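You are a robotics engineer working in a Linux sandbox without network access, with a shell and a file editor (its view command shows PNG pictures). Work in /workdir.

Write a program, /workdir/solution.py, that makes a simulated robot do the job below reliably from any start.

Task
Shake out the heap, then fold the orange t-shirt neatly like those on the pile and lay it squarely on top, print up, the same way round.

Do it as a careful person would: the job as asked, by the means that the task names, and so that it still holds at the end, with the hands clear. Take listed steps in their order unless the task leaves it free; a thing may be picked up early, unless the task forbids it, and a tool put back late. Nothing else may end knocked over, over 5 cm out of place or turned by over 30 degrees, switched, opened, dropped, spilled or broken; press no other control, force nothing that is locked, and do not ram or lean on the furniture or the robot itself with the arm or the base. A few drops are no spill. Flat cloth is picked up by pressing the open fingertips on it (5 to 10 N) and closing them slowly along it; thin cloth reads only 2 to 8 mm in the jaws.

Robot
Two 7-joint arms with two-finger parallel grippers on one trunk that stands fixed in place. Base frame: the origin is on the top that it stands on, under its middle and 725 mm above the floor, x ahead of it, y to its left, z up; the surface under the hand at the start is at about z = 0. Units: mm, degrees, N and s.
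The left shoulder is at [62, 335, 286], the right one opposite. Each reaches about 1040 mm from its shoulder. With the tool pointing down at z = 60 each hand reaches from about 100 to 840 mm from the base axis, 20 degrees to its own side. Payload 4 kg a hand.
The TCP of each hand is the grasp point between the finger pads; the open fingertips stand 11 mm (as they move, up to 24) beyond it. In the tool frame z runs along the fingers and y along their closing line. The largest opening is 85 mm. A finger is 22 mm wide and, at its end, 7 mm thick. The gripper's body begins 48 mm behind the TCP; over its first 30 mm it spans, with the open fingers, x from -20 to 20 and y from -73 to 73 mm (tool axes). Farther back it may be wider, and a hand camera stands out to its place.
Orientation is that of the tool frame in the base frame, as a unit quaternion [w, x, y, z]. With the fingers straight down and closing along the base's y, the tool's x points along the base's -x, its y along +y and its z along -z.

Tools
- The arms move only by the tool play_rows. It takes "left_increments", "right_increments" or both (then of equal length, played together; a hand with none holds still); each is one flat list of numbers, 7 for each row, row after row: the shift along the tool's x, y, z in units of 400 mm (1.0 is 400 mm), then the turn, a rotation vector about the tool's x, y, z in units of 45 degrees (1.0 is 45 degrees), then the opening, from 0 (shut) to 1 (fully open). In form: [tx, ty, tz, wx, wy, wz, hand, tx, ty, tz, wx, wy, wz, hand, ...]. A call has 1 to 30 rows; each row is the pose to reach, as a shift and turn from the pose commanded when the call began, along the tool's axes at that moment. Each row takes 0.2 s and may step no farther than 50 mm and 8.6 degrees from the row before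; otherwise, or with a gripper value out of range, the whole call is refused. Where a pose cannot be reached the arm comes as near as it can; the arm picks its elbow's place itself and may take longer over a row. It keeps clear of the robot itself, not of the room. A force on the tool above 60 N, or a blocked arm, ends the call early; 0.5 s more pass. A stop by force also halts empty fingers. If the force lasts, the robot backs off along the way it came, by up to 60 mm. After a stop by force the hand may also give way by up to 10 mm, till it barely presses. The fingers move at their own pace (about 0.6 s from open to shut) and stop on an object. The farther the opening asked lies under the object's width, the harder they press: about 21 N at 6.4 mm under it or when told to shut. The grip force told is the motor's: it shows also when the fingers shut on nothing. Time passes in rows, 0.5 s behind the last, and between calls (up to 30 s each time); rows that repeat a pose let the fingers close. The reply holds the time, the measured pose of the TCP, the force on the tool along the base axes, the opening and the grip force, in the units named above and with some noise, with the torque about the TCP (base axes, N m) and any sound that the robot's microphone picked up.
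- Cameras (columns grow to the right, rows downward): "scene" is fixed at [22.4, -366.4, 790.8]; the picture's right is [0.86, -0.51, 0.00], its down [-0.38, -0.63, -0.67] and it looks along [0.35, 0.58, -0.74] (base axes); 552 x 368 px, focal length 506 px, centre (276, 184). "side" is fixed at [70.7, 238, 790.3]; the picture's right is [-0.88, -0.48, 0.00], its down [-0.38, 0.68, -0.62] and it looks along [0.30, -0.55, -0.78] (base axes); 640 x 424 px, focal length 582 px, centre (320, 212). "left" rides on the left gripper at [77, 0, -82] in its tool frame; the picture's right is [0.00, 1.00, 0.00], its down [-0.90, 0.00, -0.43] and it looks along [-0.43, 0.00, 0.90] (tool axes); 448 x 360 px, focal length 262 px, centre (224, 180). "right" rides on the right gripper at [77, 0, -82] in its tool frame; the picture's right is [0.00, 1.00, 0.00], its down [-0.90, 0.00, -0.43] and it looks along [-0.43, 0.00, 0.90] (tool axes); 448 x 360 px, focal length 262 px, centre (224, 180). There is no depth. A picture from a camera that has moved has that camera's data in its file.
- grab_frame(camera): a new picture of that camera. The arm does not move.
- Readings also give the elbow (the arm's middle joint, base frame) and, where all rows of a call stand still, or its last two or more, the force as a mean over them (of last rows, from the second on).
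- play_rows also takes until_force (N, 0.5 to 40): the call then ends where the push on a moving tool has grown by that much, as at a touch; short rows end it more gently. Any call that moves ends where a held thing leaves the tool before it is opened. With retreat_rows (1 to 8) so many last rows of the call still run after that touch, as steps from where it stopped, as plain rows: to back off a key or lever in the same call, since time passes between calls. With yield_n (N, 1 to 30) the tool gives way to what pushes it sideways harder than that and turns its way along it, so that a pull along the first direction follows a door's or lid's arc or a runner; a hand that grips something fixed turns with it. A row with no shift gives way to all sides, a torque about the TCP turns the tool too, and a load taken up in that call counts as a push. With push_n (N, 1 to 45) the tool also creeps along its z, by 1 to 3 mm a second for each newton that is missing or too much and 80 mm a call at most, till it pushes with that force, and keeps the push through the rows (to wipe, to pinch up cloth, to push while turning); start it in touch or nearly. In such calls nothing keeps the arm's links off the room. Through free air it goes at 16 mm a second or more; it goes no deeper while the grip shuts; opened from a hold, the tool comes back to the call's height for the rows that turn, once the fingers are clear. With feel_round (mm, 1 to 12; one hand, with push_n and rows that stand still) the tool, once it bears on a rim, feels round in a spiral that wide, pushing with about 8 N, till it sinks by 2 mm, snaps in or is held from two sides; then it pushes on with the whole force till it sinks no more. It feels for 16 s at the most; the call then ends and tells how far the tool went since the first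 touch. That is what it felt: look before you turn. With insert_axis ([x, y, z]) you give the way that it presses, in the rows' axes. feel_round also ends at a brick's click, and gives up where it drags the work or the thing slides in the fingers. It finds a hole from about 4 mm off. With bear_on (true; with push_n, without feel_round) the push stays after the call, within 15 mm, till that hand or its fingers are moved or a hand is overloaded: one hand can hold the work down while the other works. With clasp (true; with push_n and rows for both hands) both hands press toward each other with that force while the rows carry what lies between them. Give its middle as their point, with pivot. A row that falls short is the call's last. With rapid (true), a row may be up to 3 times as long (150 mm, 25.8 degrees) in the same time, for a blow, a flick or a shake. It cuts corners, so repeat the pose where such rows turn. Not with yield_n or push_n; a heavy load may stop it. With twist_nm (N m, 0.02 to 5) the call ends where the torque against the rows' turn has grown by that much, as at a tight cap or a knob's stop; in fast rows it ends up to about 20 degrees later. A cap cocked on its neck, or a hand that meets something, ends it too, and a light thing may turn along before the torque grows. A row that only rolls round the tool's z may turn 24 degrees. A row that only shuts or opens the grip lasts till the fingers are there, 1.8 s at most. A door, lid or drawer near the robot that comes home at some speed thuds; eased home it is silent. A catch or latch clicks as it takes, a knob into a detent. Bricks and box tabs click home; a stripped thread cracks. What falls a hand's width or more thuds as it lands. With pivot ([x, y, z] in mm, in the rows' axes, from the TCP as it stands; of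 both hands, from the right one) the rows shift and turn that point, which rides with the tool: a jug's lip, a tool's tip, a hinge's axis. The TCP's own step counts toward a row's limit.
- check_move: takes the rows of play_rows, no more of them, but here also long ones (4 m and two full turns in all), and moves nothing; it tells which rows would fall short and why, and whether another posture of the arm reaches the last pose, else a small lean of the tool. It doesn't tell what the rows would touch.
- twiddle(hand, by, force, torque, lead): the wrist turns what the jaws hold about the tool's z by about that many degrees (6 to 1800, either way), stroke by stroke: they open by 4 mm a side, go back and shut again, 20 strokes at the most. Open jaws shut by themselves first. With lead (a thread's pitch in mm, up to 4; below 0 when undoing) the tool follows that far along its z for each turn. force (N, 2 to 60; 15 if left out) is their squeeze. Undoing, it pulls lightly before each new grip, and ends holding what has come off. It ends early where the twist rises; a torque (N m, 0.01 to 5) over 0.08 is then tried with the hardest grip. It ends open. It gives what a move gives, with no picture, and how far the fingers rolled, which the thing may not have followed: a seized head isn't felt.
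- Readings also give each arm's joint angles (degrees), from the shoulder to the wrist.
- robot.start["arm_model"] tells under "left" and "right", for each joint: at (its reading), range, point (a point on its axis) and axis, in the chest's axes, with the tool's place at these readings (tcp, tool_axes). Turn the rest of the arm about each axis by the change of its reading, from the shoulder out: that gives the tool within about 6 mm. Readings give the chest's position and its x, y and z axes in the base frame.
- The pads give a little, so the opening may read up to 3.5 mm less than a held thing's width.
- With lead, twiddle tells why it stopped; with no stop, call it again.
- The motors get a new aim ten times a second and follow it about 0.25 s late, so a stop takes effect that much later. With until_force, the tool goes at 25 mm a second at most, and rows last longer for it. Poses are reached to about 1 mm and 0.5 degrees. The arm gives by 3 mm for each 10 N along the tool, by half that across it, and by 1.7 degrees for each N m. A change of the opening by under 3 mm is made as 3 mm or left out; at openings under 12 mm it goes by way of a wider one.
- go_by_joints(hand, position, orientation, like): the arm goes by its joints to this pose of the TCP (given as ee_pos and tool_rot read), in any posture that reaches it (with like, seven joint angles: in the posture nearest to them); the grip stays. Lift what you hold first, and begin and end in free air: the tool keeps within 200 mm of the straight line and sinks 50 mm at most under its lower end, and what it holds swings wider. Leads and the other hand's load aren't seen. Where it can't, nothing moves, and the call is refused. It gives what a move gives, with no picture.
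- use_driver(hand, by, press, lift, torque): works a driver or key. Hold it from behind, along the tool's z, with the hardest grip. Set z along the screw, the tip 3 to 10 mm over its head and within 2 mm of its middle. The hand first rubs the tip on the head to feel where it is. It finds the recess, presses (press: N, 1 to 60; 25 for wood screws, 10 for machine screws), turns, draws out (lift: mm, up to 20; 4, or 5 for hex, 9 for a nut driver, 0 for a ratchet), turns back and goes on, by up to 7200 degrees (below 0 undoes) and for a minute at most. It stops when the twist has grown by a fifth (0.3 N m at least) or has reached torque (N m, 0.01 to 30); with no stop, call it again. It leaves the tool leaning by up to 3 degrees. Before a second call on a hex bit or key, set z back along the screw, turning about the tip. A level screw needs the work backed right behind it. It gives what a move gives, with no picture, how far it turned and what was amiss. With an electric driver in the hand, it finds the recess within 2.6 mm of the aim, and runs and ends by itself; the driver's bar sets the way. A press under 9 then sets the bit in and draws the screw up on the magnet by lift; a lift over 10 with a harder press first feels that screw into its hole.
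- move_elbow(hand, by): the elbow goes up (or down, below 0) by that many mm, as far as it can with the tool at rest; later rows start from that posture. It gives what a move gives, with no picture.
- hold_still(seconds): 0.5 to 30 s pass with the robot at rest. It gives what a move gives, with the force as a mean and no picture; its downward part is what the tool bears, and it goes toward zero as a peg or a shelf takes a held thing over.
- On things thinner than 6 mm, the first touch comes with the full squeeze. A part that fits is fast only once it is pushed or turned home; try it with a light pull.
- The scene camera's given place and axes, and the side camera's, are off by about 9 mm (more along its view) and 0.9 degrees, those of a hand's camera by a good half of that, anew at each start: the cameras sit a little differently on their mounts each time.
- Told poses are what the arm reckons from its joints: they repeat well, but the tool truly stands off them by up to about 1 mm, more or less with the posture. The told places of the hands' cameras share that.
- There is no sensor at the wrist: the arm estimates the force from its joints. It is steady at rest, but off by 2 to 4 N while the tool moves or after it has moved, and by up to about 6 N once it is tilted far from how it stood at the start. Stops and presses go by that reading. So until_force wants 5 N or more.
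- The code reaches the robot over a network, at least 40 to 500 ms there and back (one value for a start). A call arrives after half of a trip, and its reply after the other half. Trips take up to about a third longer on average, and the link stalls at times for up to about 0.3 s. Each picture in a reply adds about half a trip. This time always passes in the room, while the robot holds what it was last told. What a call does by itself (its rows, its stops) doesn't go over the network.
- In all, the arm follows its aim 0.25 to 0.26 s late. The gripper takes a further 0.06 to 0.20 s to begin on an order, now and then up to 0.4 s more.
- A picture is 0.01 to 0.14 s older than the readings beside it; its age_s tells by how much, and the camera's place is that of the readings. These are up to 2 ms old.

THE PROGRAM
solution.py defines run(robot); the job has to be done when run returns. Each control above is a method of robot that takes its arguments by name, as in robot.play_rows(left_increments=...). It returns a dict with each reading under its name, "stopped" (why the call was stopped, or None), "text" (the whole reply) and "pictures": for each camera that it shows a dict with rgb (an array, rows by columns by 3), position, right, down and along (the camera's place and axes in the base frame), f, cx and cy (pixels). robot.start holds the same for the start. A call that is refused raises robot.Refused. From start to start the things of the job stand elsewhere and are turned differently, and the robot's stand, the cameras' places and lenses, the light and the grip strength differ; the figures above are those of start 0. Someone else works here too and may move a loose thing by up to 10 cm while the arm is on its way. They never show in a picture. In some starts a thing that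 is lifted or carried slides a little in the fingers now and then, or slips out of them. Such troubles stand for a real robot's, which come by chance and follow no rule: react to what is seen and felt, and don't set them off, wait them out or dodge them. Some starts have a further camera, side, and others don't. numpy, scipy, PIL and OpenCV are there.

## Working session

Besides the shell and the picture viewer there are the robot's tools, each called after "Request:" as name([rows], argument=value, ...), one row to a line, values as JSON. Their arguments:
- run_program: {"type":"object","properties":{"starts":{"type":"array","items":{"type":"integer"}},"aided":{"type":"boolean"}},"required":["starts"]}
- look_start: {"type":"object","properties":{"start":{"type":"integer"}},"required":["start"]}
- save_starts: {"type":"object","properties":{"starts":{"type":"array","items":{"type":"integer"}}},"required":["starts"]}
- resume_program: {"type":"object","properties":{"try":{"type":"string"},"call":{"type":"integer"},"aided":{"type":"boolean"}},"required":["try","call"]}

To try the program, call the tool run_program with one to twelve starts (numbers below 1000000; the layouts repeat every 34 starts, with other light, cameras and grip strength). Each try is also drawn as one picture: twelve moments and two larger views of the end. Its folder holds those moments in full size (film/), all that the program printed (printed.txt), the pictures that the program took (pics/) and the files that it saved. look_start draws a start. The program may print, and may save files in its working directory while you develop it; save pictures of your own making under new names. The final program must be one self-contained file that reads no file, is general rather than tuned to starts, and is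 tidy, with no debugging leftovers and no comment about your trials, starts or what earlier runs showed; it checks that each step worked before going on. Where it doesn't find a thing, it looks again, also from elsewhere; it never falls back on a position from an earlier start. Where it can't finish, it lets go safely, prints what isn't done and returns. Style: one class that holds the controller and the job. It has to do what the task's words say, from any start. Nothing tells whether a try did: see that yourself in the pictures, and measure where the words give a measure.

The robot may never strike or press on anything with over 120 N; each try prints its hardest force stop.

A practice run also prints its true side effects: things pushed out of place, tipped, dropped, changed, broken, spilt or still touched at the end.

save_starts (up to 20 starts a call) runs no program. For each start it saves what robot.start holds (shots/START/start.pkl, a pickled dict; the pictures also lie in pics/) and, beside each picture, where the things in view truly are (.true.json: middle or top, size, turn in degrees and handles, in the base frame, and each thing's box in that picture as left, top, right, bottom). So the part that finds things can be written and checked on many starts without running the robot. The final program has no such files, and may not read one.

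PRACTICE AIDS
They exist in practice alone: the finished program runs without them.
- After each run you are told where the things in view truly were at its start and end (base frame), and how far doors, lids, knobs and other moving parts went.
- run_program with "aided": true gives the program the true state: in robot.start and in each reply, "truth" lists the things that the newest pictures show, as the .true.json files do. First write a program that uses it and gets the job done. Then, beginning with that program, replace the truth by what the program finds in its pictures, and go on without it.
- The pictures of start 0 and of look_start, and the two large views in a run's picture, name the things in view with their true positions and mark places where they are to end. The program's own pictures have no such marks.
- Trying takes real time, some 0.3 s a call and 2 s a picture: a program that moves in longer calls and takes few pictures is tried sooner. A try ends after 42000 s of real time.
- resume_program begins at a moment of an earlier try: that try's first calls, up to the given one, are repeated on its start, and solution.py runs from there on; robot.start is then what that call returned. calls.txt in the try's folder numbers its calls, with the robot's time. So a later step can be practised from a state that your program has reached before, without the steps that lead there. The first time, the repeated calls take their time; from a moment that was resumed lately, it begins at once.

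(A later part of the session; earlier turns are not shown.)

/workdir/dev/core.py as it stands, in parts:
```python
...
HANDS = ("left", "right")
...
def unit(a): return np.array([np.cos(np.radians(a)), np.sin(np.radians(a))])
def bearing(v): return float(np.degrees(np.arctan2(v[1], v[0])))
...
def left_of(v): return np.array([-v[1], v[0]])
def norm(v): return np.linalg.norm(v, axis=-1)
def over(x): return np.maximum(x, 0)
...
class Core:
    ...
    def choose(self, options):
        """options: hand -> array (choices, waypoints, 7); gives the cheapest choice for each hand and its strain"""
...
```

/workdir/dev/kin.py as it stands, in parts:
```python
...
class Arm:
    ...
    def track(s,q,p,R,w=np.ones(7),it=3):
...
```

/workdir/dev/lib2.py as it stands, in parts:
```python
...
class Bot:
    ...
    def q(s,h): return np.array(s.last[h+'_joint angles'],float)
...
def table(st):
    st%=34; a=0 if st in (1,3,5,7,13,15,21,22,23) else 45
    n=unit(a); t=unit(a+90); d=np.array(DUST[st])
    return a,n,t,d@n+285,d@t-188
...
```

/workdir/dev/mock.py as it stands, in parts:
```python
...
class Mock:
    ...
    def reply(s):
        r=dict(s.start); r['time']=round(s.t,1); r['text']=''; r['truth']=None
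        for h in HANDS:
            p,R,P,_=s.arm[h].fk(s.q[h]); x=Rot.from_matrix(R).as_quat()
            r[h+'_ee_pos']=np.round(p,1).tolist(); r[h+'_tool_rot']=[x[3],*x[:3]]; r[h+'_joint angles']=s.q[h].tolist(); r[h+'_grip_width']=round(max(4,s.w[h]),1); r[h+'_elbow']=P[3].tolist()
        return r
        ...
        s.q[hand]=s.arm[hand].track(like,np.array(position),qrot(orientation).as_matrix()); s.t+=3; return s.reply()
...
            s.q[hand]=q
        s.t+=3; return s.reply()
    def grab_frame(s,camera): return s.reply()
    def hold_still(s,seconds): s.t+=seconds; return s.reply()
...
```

```bash
cd /workdir; python3 - <<'E'
import re
s=open('dev/mock.py').read()
s=s.replace("    def grab_frame(s,camera)","""    def move_elbow(s,hand,by):
        p,R,_,_=s.arm[hand].fk(s.q[hand]); q=s.q[hand].copy()
        if abs(q[2])<90:
            for _ in range(30):
                q[2]*=.8; q=s.arm[hand].track(q,p,R,w=np.array([1,1,.02,1,1,1,1]))
            s.q[hand]=q
        s.t+=3; return s.reply()
    def grab_frame(s,camera)""")
open('dev/mock.py','w').write(s)
E
time python3 dev/mock.py 13 81 2>&1 | cut -c1-260
```

```text
=== start 13
('a', 25, 35, 'hem', 'collar')
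   truth {'own_corners': [[425.0, -360.0, 1.0], [495.0, -338.0, 1.0], [569.0, -428.0, 1.0], [434.0, -275.0, 1.0]], 'neck': [589.0, -347.0, 5.0], 'lies_open': 0.2, 'top_z': 111.0}
cuffs 0.0 {'left': array([[ 429.8680714 , -266.71981934,    4.        ,  127.28432644,
           0.        ,    0.        ,   42.        ]]), 'right': array([[ 578.44465484, -428.84939362,    4.        ,  127.28432644,
           0.        ,    0.        ,   42.        ]])}
[    0s sim 5.6] low l:[429.9, -266.8, 29.3] F[0.0, 0.0, 0.0] w42.0 r:[578.5, -428.9, 29.3] F[0.0, 0.0, 0.0] w42.0 
[    0s sim 8.3] shut l:[429.9, -266.8, 29.3] F[0.0, 0.0, 0.0] w4 r:[578.5, -428.9, 29.3] F[0.0, 0.0, 0.0] w4 
[    0s sim 12.0] up l:[450.0, 100.0, 443.0] F[0.0, 0.0, 0.0] w4 r:[450.0, -330.0, 443.0] F[0.0, 0.0, 0.0] w4 
[    0s sim 14.1] taut l:[450.0, 160.0, 440.0] F[0.0, 0.0, 0.0] w4 r:[450.0, -390.0, 440.0] F[0.0, 0.0, 0.0] w4 
half span 265.0
[    0s sim 16.8] shaken l:[450.0, 107.0, 440.0] F[0.0, 0.0, 0.0] w4 r:[450.0, -337.0, 440.0] F[0.0, 0.0, 0.0] w4 
[    0s sim 21.7] laid l:[265.0, 115.0, 32.0] F[0.0, 0.0, 0.0] w4 r:[265.0, -345.0, 32.0] F[0.0, 0.0, 0.0] w4 
[    0s sim 23.4] let go l:[267.1, 112.8, 156.9] F[0.0, 0.0, 0.0] w40.0 r:[274.0, -345.7, 155.8] F[0.0, 0.0, 0.0] w40.0 
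[    1s sim 25.7] looked l:[379.8, 0.1, 438.0] F[0.0, 0.0, 0.0] w85.0 r:[420.2, -299.9, 438.0] F[0.0, 0.0, 0.0] w85.0 
   truth {'own_corners': [[425.0, -360.0, 1.0], [495.0, -338.0, 1.0], [569.0, -428.0, 1.0], [434.0, -275.0, 1.0]], 'neck': [589.0, -347.0, 5.0], 'lies_open': 0.2, 'top_z': 111.0}
neck at -1.3471114790620885e-14 220.0
   fold cost 79.47424733988655 {'left': array([345., -10.,   7., -90.,  -0.,  20.,  28.]), 'right': array([ 345., -220.,    7.,  -90.,   -0.,   30.,   28.])}
   elbow left [ 61.  25.  30. 118. -50.  39. -86.] [  39.   24.    0.  117.  -32.   30. -103.]
[    1s sim 36.7] low l:[345.0, -1.9, 34.7] F[0.0, 0.0, 0.0] w28.0 r:[345.0, -208.1, 34.1] F[0.0, 0.0, 0.0] w28.0 
[    1s sim 39.4] shut l:[331.0, -1.9, 34.7] F[0.0, 0.0, 0.0] w4 r:[331.0, -208.1, 34.1] F[0.0, 0.0, 0.0] w4 
   !!! tight  left joint4 -2 room -42 right joint4 3 room 41 apart -16
[    1s sim 52.0] folded l:[199.8, -10.0, 29.5] F[0.0, 0.0, 0.0] w4 r:[199.8, -220.0, 29.5] F[0.0, 0.0, 0.0] w4 
   !!! tight  left joint4 -4 room -43 right joint4 3 room 41 apart 22
[    1s sim 53.7] let go l:[188.1, 1.8, 150.4] F[0.0, 0.0, 0.0] w40.0 r:[188.4, -202.9, 147.8] F[0.0, 0.0, 0.0] w40.0 
   elbow left [ 75.  22.  48.  60. -17. 104.  86.] [ 48.  19.   0.  59.  -0. 102.  72.]
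[    1s sim 62.0] looked l:[359.8, 0.0, 438.0] F[0.0, 0.0, 0.0] w85.0 r:[400.1, -299.9, 438.0] F[0.0, 0.0, 0.0] w85.0 
   truth {'own_corners': [[425.0, -360.0, 1.0], [495.0, -338.0, 1.0], [569.0, -428.0, 1.0], [434.0, -275.0, 1.0]], 'neck': [589.0, -347.0, 5.0], 'lies_open': 0.2, 'top_z': 111.0}
   fold cost 78.08769408378853 {'left': array([ 578., -270.,    4.,  180.,  -10.,    0.,   35.]), 'right': array([ 278., -358.,    4.,  180.,   10.,   -0.,   35.])}
   travel one by one  left joint4 -15 room 110 right joint4 11 room 118 apart 83
   swing left
   elbow left [  53.  162.    5. -195.    5.  206.  -36.] [  61.  162.    0. -195.    0.  206.  -44.]
   elbow right [ 37.  17.  53. 134. -15.  47.  27.] [ -6.  13.   0. 132.   1.  45.   5.]
   !!! tight  left joint4 -358 room -153 right joint4 7 room 78 apart 95
[    2s sim 84.7] low l:[562.2, -250.1, 28.8] F[0.0, 0.0, 0.0] w35.0 r:[282.0, -357.5, 31.0] F[0.0, 0.0, 0.0] w35.0 
[    2s sim 87.4] shut l:[562.2, -232.6, 28.8] F[0.0, 0.0, 0.0] w4 r:[282.0, -340.0, 31.0] F[0.0, 0.0, 0.0] w4 
   !!! tight  left joint4 -360 room 30 right joint4 7 room 43 apart -81
[    2s sim 91.3] folded l:[577.5, -149.2, 33.6] F[0.0, 0.0, 0.0] w4 r:[278.5, -61.2, 33.6] F[0.0, 0.0, 0.0] w4 
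   !!! tight  left joint4 -278 room 23 right joint6 28 room 46 apart 4
[    2s sim 93.0] let go l:[571.8, -129.3, 151.7] F[0.0, 0.0, 0.0] w40.0 r:[284.2, -41.3, 151.8] F[0.0, 0.0, 0.0] w40.0 
   travel one by one  left joint4 -301 room 51 right joint6 19 room 181 apart -70
   !!! travel right {'left': np.float64(-56.49594006311479), 'right': np.float64(-50.11950006596524)}
   !!! travel left {'left': np.float64(2.139886984569884)}
   swing left
[    2s sim 98.9] looked l:[359.8, 0.1, 438.0] F[0.0, 0.0, 0.0] w40.0 r:[400.2, -299.9, 438.0] F[0.0, 0.0, 0.0] w85.0 
   truth {'own_corners': [[425.0, -360.0, 1.0], [495.0, -338.0, 1.0], [569.0, -428.0, 1.0], [434.0, -275.0, 1.0]], 'neck': [589.0, -347.0, 5.0], 'lies_open': 0.2, 'top_z': 111.0}
   fold cost 65.15187477548834 {'left': array([278., 128.,   4., 180.,  10.,  -0.,  35.]), 'right': array([578.,  40.,   4., 180., -10.,   0.,  35.])}
[    2s sim 104.5] low l:[282.0, 127.5, 31.0] F[0.0, 0.0, 0.0] w35.0 r:[574.0, 39.5, 31.0] F[0.0, 0.0, 0.0] w35.0 
[    2s sim 107.2] shut l:[282.0, 110.0, 31.0] F[0.0, 0.0, 0.0] w4 r:[574.0, 22.0, 31.0] F[0.0, 0.0, 0.0] w4 
   !!! tight  left joint6 1 room 47 right joint4 45 room 18 apart 31
[    2s sim 111.1] folded l:[278.6, -168.8, 37.6] F[0.0, 0.0, 0.0] w4 r:[577.5, -80.8, 37.6] F[0.0, 0.0, 0.0] w4 
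   !!! tight  left joint6 -26 room 50 right joint4 43 room 39 apart 38
[    2s sim 112.8] let go l:[168.3, 202.1, 155.5] F[0.0, 0.0, 0.0] w40.0 r:[571.8, -100.7, 155.8] F[0.0, 0.0, 0.0] w40.0 
[    3s sim 116.9] looked l:[359.8, 0.1, 438.0] F[0.0, 0.0, 0.0] w85.0 r:[400.1, -300.0, 438.0] F[0.0, 0.0, 0.0] w85.0 
   truth {'own_corners': [[425.0, -360.0, 1.0], [495.0, -338.0, 1.0], [569.0, -428.0, 1.0], [434.0, -275.0, 1.0]], 'neck': [589.0, -347.0, 5.0], 'lies_open': 0.2, 'top_z': 111.0}
   fold cost 132.99447091352076 {'left': array([596., -45.,   8.,  90.,  -0.,  20.,  35.]), 'right': array([ 596., -185.,    8.,  -90.,   -0.,   20.,   35.])}
   travel one by one  left joint6 17 room 29 right joint6 22 room 52 apart -13
   !!! travel left {'left': np.float64(-31.614230170957885)}
   swing left
   elbow right [  7.  53. -38.  68.  46.  84.  41.] [25. 48. -0. 69. 19. 73. 58.]
   !!! tight  left joint6 64 room 29 right joint6 48 room 38 apart -10
[    3s sim 129.3] low l:[595.5, -37.1, 35.1] F[0.0, 0.0, 0.0] w35.0 r:[595.5, -177.1, 35.1] F[0.0, 0.0, 0.0] w35.0 
[    3s sim 132.0] shut l:[578.0, -37.1, 35.1] F[0.0, 0.0, 0.0] w4 r:[578.0, -177.1, 35.1] F[0.0, 0.0, 0.0] w4 
   !!! tight  left joint4 5 room -7 right joint4 1 room 39 apart -12
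[    3s sim 136.3] folded l:[196.2, -44.0, 47.5] F[0.0, 0.0, 0.0] w4 r:[196.3, -183.9, 47.5] F[0.0, 0.0, 0.0] w4 
   !!! tight  left joint4 4 room -4 right joint4 1 room 22 apart -12
[    3s sim 138.0] let go l:[176.6, -32.7, 164.2] F[0.0, 0.0, 0.0] w40.0 r:[176.6, -172.7, 164.2] F[0.0, 0.0, 0.0] w40.0 
   travel one by one  left joint4 8 room 49 right joint4 7 room 59 apart -9
   !!! travel right {'left': np.float64(-19.371115387559215), 'right': np.float64(-8.936943611917627)}
   elbow left [111.  15.  72.  93. -14.  82.  82.] [56.  8.  0. 92. -0. 80. 64.]
   elbow right [ 53. -14.  29. 111.   7.  81. -85.] [ 13. -11.   0. 111.   0.  81. -73.]
[    3s sim 151.6] looked l:[268.3, 23.5, 338.0] F[0.0, 0.0, 0.0] w85.0 r:[281.6, -276.5, 338.0] F[0.0, 0.0, 0.0] w85.0 
   truth {'own_corners': [[425.0, -360.0, 1.0], [495.0, -338.0, 1.0], [569.0, -428.0, 1.0], [434.0, -275.0, 1.0]], 'neck': [589.0, -347.0, 5.0], 'lies_open': 0.2, 'top_z': 111.0}
carry 38.19639258490694 [[ 186. -115.   12.   90.   -0.   10.   63.]
 [ 288. -115.  152.   90.   -0.   10.    0.]
 [ 356. -115.  264.   90.   -0.   10.    0.]
 [  74. -616.  292.   89.    0.   -0.    0.]
 [  89. -616.  237.   89.    0.   -0.    0.]
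 [ 174. -617.  159.   89.   17.   -0.    0.]
 [ 273. -619.   82.   89.   35.   -1.    0.]]
   travel one by one  right joint7 3 room 107 apart 253
   swing right
[    4s sim 160.0] low l:[350.0, 250.0, 300.0] F[0.0, 0.0, 0.0] w85.0 r:[185.5, -111.8, 34.2] F[0.0, 0.0, 0.0] w63.0 
[    4s sim 162.7] shut l:[350.0, 250.0, 300.0] F[0.0, 0.0, 0.0] w85.0 r:[217.0, -111.8, 34.2] F[0.0, 0.0, 0.0] w4 
[    4s sim 165.4] lifted l:[350.0, 250.0, 300.0] F[0.0, 0.0, 0.0] w85.0 r:[356.0, -114.5, 267.0] F[0.0, 0.0, 0.0] w4 
   truth {'own_corners': [[425.0, -360.0, 1.0], [495.0, -338.0, 1.0], [569.0, -428.0, 1.0], [434.0, -275.0, 1.0]], 'neck': [589.0, -347.0, 5.0], 'lies_open': 0.2, 'top_z': 111.0}
[    4s sim 171.7] on pile l:[350.0, 250.0, 300.0] F[0.0, 0.0, 0.0] w85.0 r:[272.8, -619.2, 81.6] F[0.0, 0.0, 0.0] w4 
[    4s sim 173.4] let go l:[350.0, 250.0, 300.0] F[0.0, 0.0, 0.0] w85.0 r:[292.8, -619.6, 200.3] F[0.0, 0.0, 0.0] w40.0 
   travel one by one  right joint6 14 room 232 apart 578
   elbow right [  35.  -17.   82.   97.   17.   85. -105.] [-65.   1.   0.  96.  -0.  83. -85.]
   truth {'own_corners': [[425.0, -360.0, 1.0], [495.0, -338.0, 1.0], [569.0, -428.0, 1.0], [434.0, -275.0, 1.0]], 'neck': [589.0, -347.0, 5.0], 'lies_open': 0.2, 'top_z': 111.0}
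[    4s sim 179.3] end l:[350.0, 250.0, 300.0] F[0.0, 0.0, 0.0] w85.0 r:[196.5, -622.3, 358.0] F[0.0, 0.0, 0.0] w85.0 
=== start 81
('b', 25, 35, 'hem', 'collar')
   truth {'own_corners': [[425.0, -360.0, 1.0], [495.0, -338.0, 1.0], [569.0, -428.0, 1.0], [434.0, -275.0, 1.0]], 'neck': [589.0, -347.0, 5.0], 'lies_open': 0.2, 'top_z': 111.0}
cuffs 0.0 {'left': array([[ 429.8680714 , -266.71981934,    4.        ,  127.28432644,
           0.        ,    0.        ,   42.        ]]), 'right': array([[ 578.44465484, -428.84939362,    4.        ,  127.28432644,
           0.        ,    0.        ,   42.        ]])}
[    0s sim 5.6] low l:[429.9, -266.8, 29.3] F[0.0, 0.0, 0.0] w42.0 r:[578.5, -428.9, 29.3] F[0.0, 0.0, 0.0] w42.0 
[    0s sim 8.3] shut l:[429.9, -266.8, 29.3] F[0.0, 0.0, 0.0] w4 r:[578.5, -428.9, 29.3] F[0.0, 0.0, 0.0] w4 
[    0s sim 12.0] up l:[450.0, 100.0, 443.0] F[0.0, 0.0, 0.0] w4 r:[450.0, -330.0, 443.0] F[0.0, 0.0, 0.0] w4 
[    0s sim 14.1] taut l:[450.0, 160.0, 440.0] F[0.0, 0.0, 0.0] w4 r:[450.0, -390.0, 440.0] F[0.0, 0.0, 0.0] w4 
half span 265.0
[    0s sim 16.8] shaken l:[450.0, 107.0, 440.0] F[0.0, 0.0, 0.0] w4 r:[450.0, -337.0, 440.0] F[0.0, 0.0, 0.0] w4 
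[    0s sim 21.7] laid l:[265.0, 115.0, 32.0] F[0.0, 0.0, 0.0] w4 r:[265.0, -345.0, 32.0] F[0.0, 0.0, 0.0] w4 
[    0s sim 23.4] let go l:[267.1, 112.8, 156.9] F[0.0, 0.0, 0.0] w40.0 r:[274.0, -345.7, 155.8] F[0.0, 0.0, 0.0] w40.0 
[    0s sim 25.7] looked l:[379.8, 0.1, 438.0] F[0.0, 0.0, 0.0] w85.0 r:[420.2, -299.9, 438.0] F[0.0, 0.0, 0.0] w85.0 
   truth {'own_corners': [[425.0, -360.0, 1.0], [495.0, -338.0, 1.0], [569.0, -428.0, 1.0], [434.0, -275.0, 1.0]], 'neck': [589.0, -347.0, 5.0], 'lies_open': 0.2, 'top_z': 111.0}
[    1s sim 31.9] low l:[590.0, 25.0, 29.6] F[0.0, 0.0, 0.0] w40.0 r:[590.0, -255.0, 29.6] F[0.0, 0.0, 0.0] w40.0 
[    1s sim 34.6] shut l:[570.0, 25.0, 29.6] F[0.0, 0.0, 0.0] w4 r:[570.0, -255.0, 29.6] F[0.0, 0.0, 0.0] w4 
[    1s sim 38.1] hem up l:[270.0, 25.0, 493.0] F[0.0, 0.0, 0.0] w4 r:[270.0, -255.0, 493.0] F[0.0, 0.0, 0.0] w4 
   air cost 22.520525144469318
[    1s sim 43.4] hem laid l:[580.0, 25.0, 30.0] F[0.0, 0.0, 0.0] w4 r:[580.0, -255.0, 30.0] F[0.0, 0.0, 0.0] w4 
[    1s sim 45.1] let go l:[580.0, 25.0, 155.0] F[0.0, 0.0, 0.0] w40.0 r:[580.0, -255.0, 155.0] F[0.0, 0.0, 0.0] w40.0 
[    1s sim 49.8] looked l:[359.8, 0.1, 438.0] F[0.0, 0.0, 0.0] w85.0 r:[400.1, -299.9, 438.0] F[0.0, 0.0, 0.0] w85.0 
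   truth {'own_corners': [[425.0, -360.0, 1.0], [495.0, -338.0, 1.0], [569.0, -428.0, 1.0], [434.0, -275.0, 1.0]], 'neck': [589.0, -347.0, 5.0], 'lies_open': 0.2, 'top_z': 111.0}
   fold cost 78.08769408378853 {'left': array([ 578., -270.,    4.,  180.,  -10.,    0.,   35.]), 'right': array([ 278., -358.,    4.,  180.,   10.,   -0.,   35.])}
   travel one by one  left joint4 -15 room 96 right joint4 12 room 118 apart 83
   swing left
   elbow left [  53.  162.    5. -195.    5.  206.  -36.] [  61.  162.    0. -195.    0.  206.  -44.]
   !!! tight  left joint4 -358 room -153 right joint4 6 room 78 apart 95
[    1s sim 69.5] low l:[562.2, -250.1, 28.8] F[0.0, 0.0, 0.0] w35.0 r:[282.0, -357.5, 31.0] F[0.0, 0.0, 0.0] w35.0 
[    2s sim 72.2] shut l:[562.2, -232.6, 28.8] F[0.0, 0.0, 0.0] w4 r:[282.0, -340.0, 31.0] F[0.0, 0.0, 0.0] w4 
   !!! tight  left joint4 -360 room 30 right joint4 6 room 43 apart -81
[    2s sim 76.1] folded l:[577.5, -149.2, 33.6] F[0.0, 0.0, 0.0] w4 r:[278.5, -61.2, 33.6] F[0.0, 0.0, 0.0] w4 
   !!! tight  left joint4 -278 room 23 right joint6 29 room 46 apart 9
[    2s sim 77.8] let go l:[571.8, -129.3, 151.7] F[0.0, 0.0, 0.0] w40.0 r:[284.3, -41.3, 151.8] F[0.0, 0.0, 0.0] w40.0 
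   travel one by one  left joint4 -301 room 51 right joint6 19 room 181 apart -70
   !!! travel right {'left': np.float64(-64.95114502620716), 'right': np.float64(-50.08281694595676)}
   !!! travel left {'left': np.float64(2.139886984569884)}
   swing left
[    2s sim 83.7] looked l:[359.8, 0.1, 438.0] F[0.0, 0.0, 0.0] w40.0 r:[400.1, -299.9, 438.0] F[0.0, 0.0, 0.0] w85.0 
   truth {'own_corners': [[425.0, -360.0, 1.0], [495.0, -338.0, 1.0], [569.0, -428.0, 1.0], [434.0, -275.0, 1.0]], 'neck': [589.0, -347.0, 5.0], 'lies_open': 0.2, 'top_z': 111.0}
   fold cost 65.15187477548834 {'left': array([278., 128.,   4., 180.,  10.,  -0.,  35.]), 'right': array([578.,  40.,   4., 180., -10.,   0.,  35.])}
   elbow right [ 56.  51.  38.  69. -27.  61. -20.] [ 38.  47.   0.  68.   7.  57. -42.]
[    2s sim 92.3] low l:[282.0, 127.5, 31.0] F[0.0, 0.0, 0.0] w35.0 r:[574.0, 39.5, 31.0] F[0.0, 0.0, 0.0] w35.0 
[    2s sim 95.0] shut l:[282.0, 110.0, 31.0] F[0.0, 0.0, 0.0] w4 r:[574.0, 22.0, 31.0] F[0.0, 0.0, 0.0] w4 
   !!! tight  left joint6 1 room 47 right joint4 45 room 18 apart 38
[    2s sim 98.9] folded l:[278.6, -168.8, 37.6] F[0.0, 0.0, 0.0] w4 r:[577.5, -80.8, 37.6] F[0.0, 0.0, 0.0] w4 
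   !!! tight  left joint6 -26 room 50 right joint4 43 room 39 apart 37
[    2s sim 100.6] let go l:[168.3, 202.1, 155.5] F[0.0, 0.0, 0.0] w40.0 r:[571.8, -100.7, 155.8] F[0.0, 0.0, 0.0] w40.0 
[    2s sim 104.7] looked l:[359.8, 0.1, 438.0] F[0.0, 0.0, 0.0] w85.0 r:[400.1, -300.0, 438.0] F[0.0, 0.0, 0.0] w85.0 
   truth {'own_corners': [[425.0, -360.0, 1.0], [495.0, -338.0, 1.0], [569.0, -428.0, 1.0], [434.0, -275.0, 1.0]], 'neck': [589.0, -347.0, 5.0], 'lies_open': 0.2, 'top_z': 111.0}
   fold cost 132.99447091352076 {'left': array([596., -45.,   8.,  90.,  -0.,  20.,  35.]), 'right': array([ 596., -185.,    8.,  -90.,   -0.,   20.,   35.])}
   travel one by one  left joint6 17 room 29 right joint6 22 room 52 apart -13
   !!! travel left {'left': np.float64(-31.625782062600344)}
   swing left
   elbow right [  5.  55. -44.  68.  50.  86.  39.] [25. 48. -0. 69. 19. 73. 58.]
   !!! tight  left joint6 64 room 29 right joint6 48 room 38 apart -10
[    3s sim 117.1] low l:[595.5, -37.1, 35.1] F[0.0, 0.0, 0.0] w35.0 r:[595.5, -177.1, 35.1] F[0.0, 0.0, 0.0] w35.0 
[    3s sim 119.8] shut l:[578.0, -37.1, 35.1] F[0.0, 0.0, 0.0] w4 r:[578.0, -177.1, 35.1] F[0.0, 0.0, 0.0] w4 
   !!! tight  left joint4 5 room -7 right joint4 1 room 39 apart -12
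[    3s sim 124.1] folded l:[196.2, -44.0, 47.5] F[0.0, 0.0, 0.0] w4 r:[196.3, -183.9, 47.5] F[0.0, 0.0, 0.0] w4 
   !!! tight  left joint4 4 room -4 right joint4 1 room 22 apart -12
[    3s sim 125.8] let go l:[176.6, -32.7, 164.2] F[0.0, 0.0, 0.0] w40.0 r:[176.6, -172.7, 164.1] F[0.0, 0.0, 0.0] w40.0 
   travel one by one  left joint4 8 room 49 right joint4 7 room 59 apart -9
   !!! travel right {'left': np.float64(-19.384545214056196), 'right': np.float64(-8.86347828037902)}
   elbow left [111.  15.  72.  93. -14.  82.  82.] [56.  8.  0. 92. -0. 80. 64.]
   elbow right [ 53. -14.  29. 111.   7.  81. -85.] [ 13. -11.   0. 111.   0.  81. -73.]
[    3s sim 139.4] looked l:[268.3, 23.5, 338.0] F[0.0, 0.0, 0.0] w85.0 r:[281.6, -276.5, 338.0] F[0.0, 0.0, 0.0] w85.0 
   truth {'own_corners': [[425.0, -360.0, 1.0], [495.0, -338.0, 1.0], [569.0, -428.0, 1.0], [434.0, -275.0, 1.0]], 'neck': [589.0, -347.0, 5.0], 'lies_open': 0.2, 'top_z': 111.0}
carry 38.19639258490694 [[ 186. -115.   12.   90.   -0.   10.   63.]
 [ 288. -115.  152.   90.   -0.   10.    0.]
 [ 356. -115.  264.   90.   -0.   10.    0.]
 [  74. -616.  292.   89.    0.   -0.    0.]
 [  89. -616.  237.   89.    0.   -0.    0.]
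 [ 174. -617.  159.   89.   17.   -0.    0.]
 [ 273. -619.   82.   89.   35.   -1.    0.]]
   travel one by one  right joint7 3 room 107 apart 253
   swing right
[    3s sim 147.8] low l:[350.0, 250.0, 300.0] F[0.0, 0.0, 0.0] w85.0 r:[185.5, -111.8, 34.2] F[0.0, 0.0, 0.0] w63.0 
[    3s sim 150.5] shut l:[350.0, 250.0, 300.0] F[0.0, 0.0, 0.0] w85.0 r:[217.0, -111.8, 34.2] F[0.0, 0.0, 0.0] w4 
[    3s sim 153.2] lifted l:[350.0, 250.0, 300.0] F[0.0, 0.0, 0.0] w85.0 r:[356.0, -114.5, 267.0] F[0.0, 0.0, 0.0] w4 
   truth {'own_corners': [[425.0, -360.0, 1.0], [495.0, -338.0, 1.0], [569.0, -428.0, 1.0], [434.0, -275.0, 1.0]], 'neck': [589.0, -347.0, 5.0], 'lies_open': 0.2, 'top_z': 111.0}
[    3s sim 159.5] on pile l:[350.0, 250.0, 300.0] F[0.0, 0.0, 0.0] w85.0 r:[272.8, -619.2, 81.6] F[0.0, 0.0, 0.0] w4 
[    3s sim 161.2] let go l:[350.0, 250.0, 300.0] F[0.0, 0.0, 0.0] w85.0 r:[292.8, -619.6, 200.3] F[0.0, 0.0, 0.0] w40.0 
   travel one by one  right joint6 14 room 232 apart 578
   elbow right [  35.  -17.   82.   97.   17.   85. -105.] [-65.   1.   0.  96.  -0.  83. -85.]
   truth {'own_corners': [[425.0, -360.0, 1.0], [495.0, -338.0, 1.0], [569.0, -428.0, 1.0], [434.0, -275.0, 1.0]], 'neck': [589.0, -347.0, 5.0], 'lies_open': 0.2, 'top_z': 111.0}
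[    4s sim 167.1] end l:[350.0, 250.0, 300.0] F[0.0, 0.0, 0.0] w85.0 r:[196.5, -622.3, 358.0] F[0.0, 0.0, 0.0] w85.0 
real	0m8.661s
user	0m7.833s
sys	0m0.376s
```

```bash
cd /workdir; cat > dev/place.py <<'E'
import sys,pickle,glob,json; sys.path.insert(0,'/workdir/dev')
from core import *
from lib2 import table
from mock import Mock
OUT=np.array([(160,0),(160,145),(160,280),(205,270),(255,325),(138,398),(55,440),(0,440),(80,0),(0,0),(0,200)],float); OUT=np.r_[OUT,OUT*[-1,1]]
def box(p,c,yaw,half):
    u=unit(yaw); q=np.abs(np.stack([(p-c)@u,(p-c)@left_of(u)],-1))-half
    return norm(over(q))+np.minimum(q.max(-1),0)
def cand(path,closing,pitches=(-40,-20,0,20,40),vary=(-20,0,20),rolls=(0,)):
    path=np.array(path,float); x=left_of(closing); f=np.linspace(0,1,len(path))
    g=np.array([(fl,p,dp,r) for fl in (0,180) for p in pitches for dp in vary for r in rolls],float)
    w=np.zeros((len(g),len(path),7)); w[...,:3]=path[:,:3]; w[...,3]=bearing(x)+g[:,:1]; w[...,6]=path[:,4]
    w[...,4:6]=(g[:,1:2]+g[:,2:3]*f)[...,None]*x+(path[:,3]+g[:,3:4]*f)[...,None]*closing
    return w
def pair(b,A,B):
    if (A[0,0,1]-B[0,0,1])<0: A,B=B,A
    return b.choose({'left':A,'right':B})[1]
def free(b,h,p,yaw):
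    u=unit(bearing(p[:2]-b.shoulder[h][:2]))
    return np.array([[np.r_[p,yaw+y,-u*l+left_of(u)*s,0]] for l in range(-30,76,15) for s in (-25,0,25) for y in (0,180)])
def steps(b,O,e):
    s=left_of(e); F=lambda x,y:O+s*x+e*y; c={}
    for side in (-1,1):
        f=-s*side
        c['side%d'%side]=pair(b,cand([(*F(side*155,22),28,0,0),(*F(side*92,22),70,0,0),(*F(side*45,22),32,0,0)],f,rolls=(0,25)),cand([(*F(side*243,322),28,0,0),(*F(side*92,322),140,0,0),(*F(-side*50,322),36,0,0)],f,rolls=(0,25)))
    c['hem']=pair(b,*[cand([(*F(x,8),32,0,0),(*F(x,215),170,0,0),(*F(x,400),45,0,0)],e,rolls=(-20,0,25)) for x in (-72,72)])
    c['collar']=pair(b,*[cand([(*F(x,420),32,0,0),(*F(x,215),170,0,0),(*F(x,15),45,0,0)],-e,rolls=(-20,0,25)) for x in (-72,72)])
    c['flap']=pair(b,*[cand([(*F(x,240),32,0,0),(*F(x,325),90,0,0),(*F(x,400),30,0,0)],e,rolls=(-20,0,25)) for x in (-105,105)])
    def hang(x,y,z):
        P=sorted([np.r_[F(k*x,y),z] for k in (-1,1)],key=lambda p:-p[1])
        return b.choose({h:free(b,h,p,bearing(s)) for h,p in zip(HANDS,P)})[1]
    c['cuffs']=max(hang(230,0,380),hang(230,335,32))
    c['hang']=max(hang(140,430,470),hang(140,20,30))
    c['pickC']=b.choose({'right':cand([(*F(0,415),36,0,0)],e,(-20,0,20),(0,))})[1]
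    c['pickH']=b.choose({'right':cand([(*F(0,10),36,0,0)],e,(-20,0,20),(0,))})[1]
    return c
def setup(st):
    r=Mock(st); a,n,t,wd,re=table(st); b=Core(r); b.toward,b.wall,b.end=n,wd,re
    pile=max([x for x in r.start['truth'] if x['name'].startswith('folded')],key=lambda x:x['centre'][2])
    def clear(p):
        d=wd-p@n
        return np.minimum.reduce([d-15,800-d,box(p,n*(wd-285)+t*(re+188),a,np.array([85,120])),box(p,np.array(pile['centre'][:2]),pile['yaw'],np.array([110,135])),
            box(p,np.array([-15,0]),0,np.array([60,30]))-15,norm(p-[60,330])-50,norm(p-[60,-330])-50])
    return b,a,n,t,wd,re,clear
if __name__=='__main__':
  for st in map(int,sys.argv[1:]):
    b,a,n,t,wd,re,clear=setup(st); res=[]
    for ang in range(0,360,15):
        e=unit(ang); s=left_of(e); C=np.array([(x,y) for x in range(200,620,25) for y in range(-400,300,25)],float)
        P=C[:,None]+OUT[:,:1]*s+(OUT[:,1:]-220)*e; m=clear(P).min(1); ok=np.where(m>min(15,m.max()-10))[0]
        if m.max()<-15: continue
        best=None
        ok=ok[np.argsort(norm(C[ok]-[400,-30]))[:60]]
        for i in ok[::max(1,len(ok)//10)]:
            c=steps(b,C[i]-220*e,e); tot=c['side1']+c['side-1']+min(c['hem']+c['pickC'],c['collar']+c['pickH'])+min(c['hang'],c['flap']+c['cuffs'])+2*over(15-m[i])
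            if best is None or tot<best[0]: best=(tot,ang,C[i],m[i],c)
        res.append(best)
    print('start',st,'a',a,'wall',round(wd),'v0',round(-re))
    for tot,ang,C,m,c in sorted(res,key=lambda r:r[0])[:7]: print('  ',round(tot),'heading',ang,C,'clear',round(m),{k:round(v) for k,v in c.items()})
E
(time python3 dev/place.py 13 1 5 21 23 0) > /tmp/p1.txt 2>&1 & (time python3 dev/place.py 4 8 10 11 12 14 32) > /tmp/p2.txt 2>&1; wait; cat /tmp/p1.txt /tmp/p2.txt
```

```text
start 13 a 0 wall 750 v0 815
   0 heading 0 [400. -25.] clear 115 {'side-1': 0, 'side1': 0, 'hem': 84, 'collar': 0, 'flap': 0, 'cuffs': 0, 'hang': 0, 'pickC': 0, 'pickH': 0}
   0 heading 15 [400. -25.] clear 95 {'side-1': 0, 'side1': 0, 'hem': 67, 'collar': 0, 'flap': 0, 'cuffs': 0, 'hang': 0, 'pickC': 0, 'pickH': 0}
   0 heading 30 [375.  75.] clear 80 {'side-1': 0, 'side1': 0, 'hem': 5, 'collar': 0, 'flap': 0, 'cuffs': 0, 'hang': 0, 'pickC': 0, 'pickH': 0}
   0 heading 105 [ 375. -125.] clear 67 {'side-1': 0, 'side1': 0, 'hem': 182, 'collar': 0, 'flap': 0, 'cuffs': 0, 'hang': 0, 'pickC': 0, 'pickH': 0}
   0 heading 120 [400. -25.] clear 73 {'side-1': 0, 'side1': 0, 'hem': 71, 'collar': 0, 'flap': 0, 'cuffs': 0, 'hang': 0, 'pickC': 0, 'pickH': 0}
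   0 heading 135 [375. -75.] clear 91 {'side-1': 0, 'side1': 0, 'hem': 55, 'collar': 0, 'flap': 0, 'cuffs': 0, 'hang': 0, 'pickC': 0, 'pickH': 0}
   0 heading 210 [325. -50.] clear 42 {'side-1': 0, 'side1': 0, 'hem': 0, 'collar': 41, 'flap': 0, 'cuffs': 0, 'hang': 5, 'pickC': 0, 'pickH': 0}
start 1 a 0 wall 700 v0 765
   0 heading 15 [375. -50.] clear 63 {'side-1': 0, 'side1': 0, 'hem': 83, 'collar': 0, 'flap': 0, 'cuffs': 0, 'hang': 0, 'pickC': 0, 'pickH': 0}
   0 heading 120 [325. -50.] clear 42 {'side-1': 0, 'side1': 0, 'hem': 11, 'collar': 0, 'flap': 0, 'cuffs': 66, 'hang': 0, 'pickC': 0, 'pickH': 0}
   0 heading 135 [325. -50.] clear 42 {'side-1': 0, 'side1': 0, 'hem': 14, 'collar': 0, 'flap': 0, 'cuffs': 0, 'hang': 0, 'pickC': 0, 'pickH': 0}
   0 heading 240 [325.  75.] clear 56 {'side-1': 0, 'side1': 0, 'hem': 58, 'collar': 0, 'flap': 0, 'cuffs': 29, 'hang': 0, 'pickC': 0, 'pickH': 0}
   3 heading 0 [ 350. -150.] clear 23 {'side-1': 3, 'side1': 0, 'hem': 138, 'collar': 0, 'flap': 0, 'cuffs': 0, 'hang': 0, 'pickC': 0, 'pickH': 0}
   3 heading 225 [325. -50.] clear 21 {'side-1': 3, 'side1': 0, 'hem': 23, 'collar': 0, 'flap': 0, 'cuffs': 67, 'hang': 0, 'pickC': 53, 'pickH': 0}
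   5 heading 105 [375. -75.] clear 42 {'side-1': 3, 'side1': 3, 'hem': 106, 'collar': 0, 'flap': 0, 'cuffs': 0, 'hang': 0, 'pickC': 0, 'pickH': 0}
start 5 a 0 wall 750 v0 415
   0 heading 0 [375. 175.] clear 27 {'side-1': 0, 'side1': 0, 'hem': 81, 'collar': 0, 'flap': 0, 'cuffs': 0, 'hang': 0, 'pickC': 0, 'pickH': 0}
   0 heading 15 [400. 175.] clear 17 {'side-1': 0, 'side1': 0, 'hem': 5, 'collar': 0, 'flap': 0, 'cuffs': 0, 'hang': 0, 'pickC': 6, 'pickH': 0}
   10 heading 120 [375. 250.] clear 37 {'side-1': 8, 'side1': 3, 'hem': 0, 'collar': 100, 'flap': 0, 'cuffs': 0, 'hang': 0, 'pickC': 0, 'pickH': 0}
   32 heading 105 [400. 225.] clear 27 {'side-1': 0, 'side1': 3, 'hem': 0, 'collar': 52, 'flap': 0, 'cuffs': 0, 'hang': 0, 'pickC': 29, 'pickH': 0}
   38 heading 150 [325. 175.] clear 33 {'side-1': 26, 'side1': 1, 'hem': 0, 'collar': 11, 'flap': 0, 'cuffs': 0, 'hang': 4, 'pickC': 57, 'pickH': 0}
   51 heading 285 [400. 175.] clear 23 {'side-1': 3, 'side1': 48, 'hem': 14, 'collar': 0, 'flap': 0, 'cuffs': 24, 'hang': 0, 'pickC': 0, 'pickH': 0}
   53 heading 345 [400. 200.] clear 34 {'side-1': 3, 'side1': 50, 'hem': 0, 'collar': 0, 'flap': 0, 'cuffs': 0, 'hang': 0, 'pickC': 0, 'pickH': 0}
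Traceback (most recent call last):
  File "/workdir/dev/place.py", line 47, in <module>
    b,a,n,t,wd,re,clear=setup(st); res=[]
                        ~~~~~^^^^
  File "/workdir/dev/place.py", line 39, in setup
    pile=max([x for x in r.start['truth'] if x['name'].startswith('folded')],key=lambda x:x['centre'][2])
ValueError: max() iterable argument is empty

real	2m16.997s
user	1m51.440s
sys	0m21.093s
start 4 a 45 wall 549 v0 915
   0 heading 0 [ 375. -125.] clear 30 {'side-1': 0, 'side1': 0, 'hem': 95, 'collar': 0, 'flap': 0, 'cuffs': 0, 'hang': 0, 'pickC': 0, 'pickH': 0}
   0 heading 15 [ 400. -125.] clear 22 {'side-1': 0, 'side1': 0, 'hem': 41, 'collar': 0, 'flap': 0, 'cuffs': 0, 'hang': 0, 'pickC': 0, 'pickH': 0}
   0 heading 120 [ 375. -100.] clear 17 {'side-1': 0, 'side1': 0, 'hem': 190, 'collar': 0, 'flap': 0, 'cuffs': 0, 'hang': 0, 'pickC': 0, 'pickH': 0}
   0 heading 225 [400. -75.] clear 57 {'side-1': 0, 'side1': 0, 'hem': 4, 'collar': 0, 'flap': 0, 'cuffs': 0, 'hang': 0, 'pickC': 0, 'pickH': 0}
   0 heading 240 [ 350. -150.] clear 36 {'side-1': 0, 'side1': 0, 'hem': 0, 'collar': 0, 'flap': 0, 'cuffs': 0, 'hang': 0, 'pickC': 0, 'pickH': 0}
   0 heading 330 [ 325. -125.] clear 58 {'side-1': 0, 'side1': 0, 'hem': 145, 'collar': 0, 'flap': 0, 'cuffs': 0, 'hang': 0, 'pickC': 0, 'pickH': 0}
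   0 heading 345 [ 375. -125.] clear 35 {'side-1': 0, 'side1': 0, 'hem': 72, 'collar': 0, 'flap': 0, 'cuffs': 3, 'hang': 0, 'pickC': 0, 'pickH': 0}
start 8 a 45 wall 450 v0 815
   28 heading 75 [ 325. -100.] clear 15 {'side-1': 0, 'side1': 28, 'hem': 0, 'collar': 42, 'flap': 0, 'cuffs': 0, 'hang': 0, 'pickC': 0, 'pickH': 0}
   31 heading 60 [300. -50.] clear 31 {'side-1': 0, 'side1': 19, 'hem': 0, 'collar': 144, 'flap': 0, 'cuffs': 0, 'hang': 0, 'pickC': 12, 'pickH': 43}
   74 heading 105 [ 225. -175.] clear -15 {'side-1': 0, 'side1': 3, 'hem': 190, 'collar': 12, 'flap': 46, 'cuffs': 0, 'hang': 0, 'pickC': 0, 'pickH': 0}
   79 heading 210 [300. -75.] clear 14 {'side-1': 9, 'side1': 0, 'hem': 35, 'collar': 73, 'flap': 0, 'cuffs': 35, 'hang': 11, 'pickC': 22, 'pickH': 0}
   81 heading 135 [ 275. -100.] clear 19 {'side-1': 12, 'side1': 18, 'hem': 51, 'collar': 147, 'flap': 73, 'cuffs': 11, 'hang': 0, 'pickC': 0, 'pickH': 0}
   89 heading 45 [325. -75.] clear 19 {'side-1': 7, 'side1': 60, 'hem': 0, 'collar': 64, 'flap': 0, 'cuffs': 0, 'hang': 0, 'pickC': 22, 'pickH': 87}
   102 heading 270 [250. -75.] clear 23 {'side-1': 96, 'side1': 0, 'hem': 178, 'collar': 5, 'flap': 0, 'cuffs': 39, 'hang': 0, 'pickC': 0, 'pickH': 0}
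start 10 a 45 wall 549 v0 716
   19 heading 135 [275.  25.] clear 9 {'side-1': 0, 'side1': 3, 'hem': 2, 'collar': 78, 'flap': 0, 'cuffs': 100, 'hang': 3, 'pickC': 0, 'pickH': 0}
   76 heading 300 [275.  50.] clear 22 {'side-1': 61, 'side1': 0, 'hem': 52, 'collar': 15, 'flap': 0, 'cuffs': 0, 'hang': 0, 'pickC': 0, 'pickH': 0}
   82 heading 210 [300.  50.] clear 22 {'side-1': 34, 'side1': 0, 'hem': 33, 'collar': 231, 'flap': 54, 'cuffs': 0, 'hang': 0, 'pickC': 15, 'pickH': 0}
   94 heading 90 [275. 100.] clear 15 {'side-1': 20, 'side1': 61, 'hem': 12, 'collar': 146, 'flap': 3, 'cuffs': 0, 'hang': 0, 'pickC': 0, 'pickH': 0}
   107 heading 60 [300.  25.] clear 19 {'side-1': 0, 'side1': 107, 'hem': 0, 'collar': 16, 'flap': 0, 'cuffs': 0, 'hang': 0, 'pickC': 0, 'pickH': 15}
   109 heading 105 [225.  75.] clear 25 {'side-1': 0, 'side1': 76, 'hem': 33, 'collar': 210, 'flap': 24, 'cuffs': 0, 'hang': 0, 'pickC': 0, 'pickH': 0}
   112 heading 285 [275.  75.] clear 30 {'side-1': 104, 'side1': 3, 'hem': 135, 'collar': 5, 'flap': 0, 'cuffs': 72, 'hang': 0, 'pickC': 0, 'pickH': 0}
start 11 a 45 wall 549 v0 765
   0 heading 135 [300.   0.] clear 17 {'side-1': 0, 'side1': 0, 'hem': 0, 'collar': 42, 'flap': 0, 'cuffs': 52, 'hang': 0, 'pickC': 0, 'pickH': 0}
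   4 heading 210 [375.   0.] clear 15 {'side-1': 3, 'side1': 0, 'hem': 45, 'collar': 0, 'flap': 0, 'cuffs': 34, 'hang': 0, 'pickC': 0, 'pickH': 2}
   8 heading 225 [325.   0.] clear 22 {'side-1': 8, 'side1': 0, 'hem': 0, 'collar': 0, 'flap': 0, 'cuffs': 24, 'hang': 0, 'pickC': 0, 'pickH': 0}
   9 heading 75 [375.   0.] clear 16 {'side-1': 0, 'side1': 9, 'hem': 0, 'collar': 133, 'flap': 0, 'cuffs': 0, 'hang': 0, 'pickC': 0, 'pickH': 0}
   41 heading 60 [375.  25.] clear 25 {'side-1': 0, 'side1': 33, 'hem': 0, 'collar': 230, 'flap': 0, 'cuffs': 0, 'hang': 0, 'pickC': 8, 'pickH': 0}
   42 heading 150 [300.  25.] clear 17 {'side-1': 34, 'side1': 0, 'hem': 0, 'collar': 166, 'flap': 17, 'cuffs': 0, 'hang': 7, 'pickC': 0, 'pickH': 0}
   57 heading 195 [350.   0.] clear 9 {'side-1': 43, 'side1': 0, 'hem': 0, 'collar': 178, 'flap': 0, 'cuffs': 66, 'hang': 1, 'pickC': 0, 'pickH': 0}
start 12 a 45 wall 550 v0 815
   0 heading 135 [325. -50.] clear 22 {'side-1': 0, 'side1': 0, 'hem': 0, 'collar': 0, 'flap': 0, 'cuffs': 0, 'hang': 0, 'pickC': 0, 'pickH': 0}
   0 heading 210 [325. -50.] clear 34 {'side-1': 0, 'side1': 0, 'hem': 0, 'collar': 41, 'flap': 0, 'cuffs': 0, 'hang': 5, 'pickC': 0, 'pickH': 0}
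   3 heading 105 [ 275. -125.] clear 16 {'side-1': 0, 'side1': 3, 'hem': 159, 'collar': 0, 'flap': 0, 'cuffs': 85, 'hang': 0, 'pickC': 0, 'pickH': 0}
   3 heading 150 [325. -25.] clear 27 {'side-1': 3, 'side1': 0, 'hem': 0, 'collar': 73, 'flap': 16, 'cuffs': 0, 'hang': 0, 'pickC': 0, 'pickH': 0}
   5 heading 225 [375. -25.] clear 19 {'side-1': 5, 'side1': 0, 'hem': 0, 'collar': 0, 'flap': 0, 'cuffs': 0, 'hang': 0, 'pickC': 3, 'pickH': 0}
   9 heading 75 [375.   0.] clear 26 {'side-1': 0, 'side1': 9, 'hem': 0, 'collar': 132, 'flap': 0, 'cuffs': 0, 'hang': 0, 'pickC': 0, 'pickH': 0}
   15 heading 120 [300. -25.] clear 17 {'side-1': 0, 'side1': 15, 'hem': 5, 'collar': 0, 'flap': 0, 'cuffs': 112, 'hang': 0, 'pickC': 0, 'pickH': 0}
start 14 a 45 wall 500 v0 765
   21 heading 225 [300. -25.] clear 22 {'side-1': 21, 'side1': 0, 'hem': 0, 'collar': 0, 'flap': 0, 'cuffs': 98, 'hang': 0, 'pickC': 28, 'pickH': 0}
   52 heading 75 [325. -25.] clear 28 {'side-1': 0, 'side1': 52, 'hem': 0, 'collar': 119, 'flap': 0, 'cuffs': 0, 'hang': 1, 'pickC': 0, 'pickH': 0}
   67 heading 210 [325. -25.] clear 10 {'side-1': 8, 'side1': 0, 'hem': 41, 'collar': 45, 'flap': 0, 'cuffs': 29, 'hang': 3, 'pickC': 27, 'pickH': 0}
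   72 heading 120 [250. -25.] clear 9 {'side-1': 3, 'side1': 51, 'hem': 5, 'collar': 21, 'flap': 0, 'cuffs': 127, 'hang': 0, 'pickC': 0, 'pickH': 0}
   84 heading 60 [325.   0.] clear 27 {'side-1': 0, 'side1': 83, 'hem': 0, 'collar': 217, 'flap': 0, 'cuffs': 0, 'hang': 0, 'pickC': 1, 'pickH': 3}
   87 heading 135 [250.  25.] clear 8 {'side-1': 53, 'side1': 6, 'hem': 7, 'collar': 176, 'flap': 22, 'cuffs': 108, 'hang': 7, 'pickC': 0, 'pickH': 0}
   88 heading 285 [275. -25.] clear 22 {'side-1': 74, 'side1': 0, 'hem': 38, 'collar': 6, 'flap': 0, 'cuffs': 32, 'hang': 7, 'pickC': 0, 'pickH': 0}
start 32 a 45 wall 499 v0 665
   112 heading 165 [ 400. -100.] clear -14 {'side-1': 30, 'side1': 16, 'hem': 7, 'collar': 67, 'flap': 0, 'cuffs': 108, 'hang': 2, 'pickC': 0, 'pickH': 0}
   139 heading 60 [275.  25.] clear 7 {'side-1': 0, 'side1': 122, 'hem': 0, 'collar': 118, 'flap': 0, 'cuffs': 0, 'hang': 0, 'pickC': 0, 'pickH': 39}
   162 heading 210 [275.  25.] clear -1 {'side-1': 35, 'side1': 0, 'hem': 60, 'collar': 179, 'flap': 90, 'cuffs': 30, 'hang': 5, 'pickC': 30, 'pickH': 0}
   163 heading 90 [200.  25.] clear 5 {'side-1': 0, 'side1': 121, 'hem': 59, 'collar': 22, 'flap': 0, 'cuffs': 0, 'hang': 0, 'pickC': 0, 'pickH': 0}
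   179 heading 135 [225.  50.] clear 9 {'side-1': 54, 'side1': 63, 'hem': 26, 'collar': 230, 'flap': 30, 'cuffs': 122, 'hang': 24, 'pickC': 0, 'pickH': 0}
   189 heading 285 [200.  25.] clear 10 {'side-1': 140, 'side1': 13, 'hem': 58, 'collar': 22, 'flap': 5, 'cuffs': 0, 'hang': 11, 'pickC': 0, 'pickH': 0}
   218 heading 225 [275.  50.] clear -8 {'side-1': 80, 'side1': 5, 'hem': 132, 'collar': 27, 'flap': 58, 'cuffs': 0, 'hang': 0, 'pickC': 39, 'pickH': 59}

real	3m22.364s
user	2m44.747s
sys	0m31.827s
```

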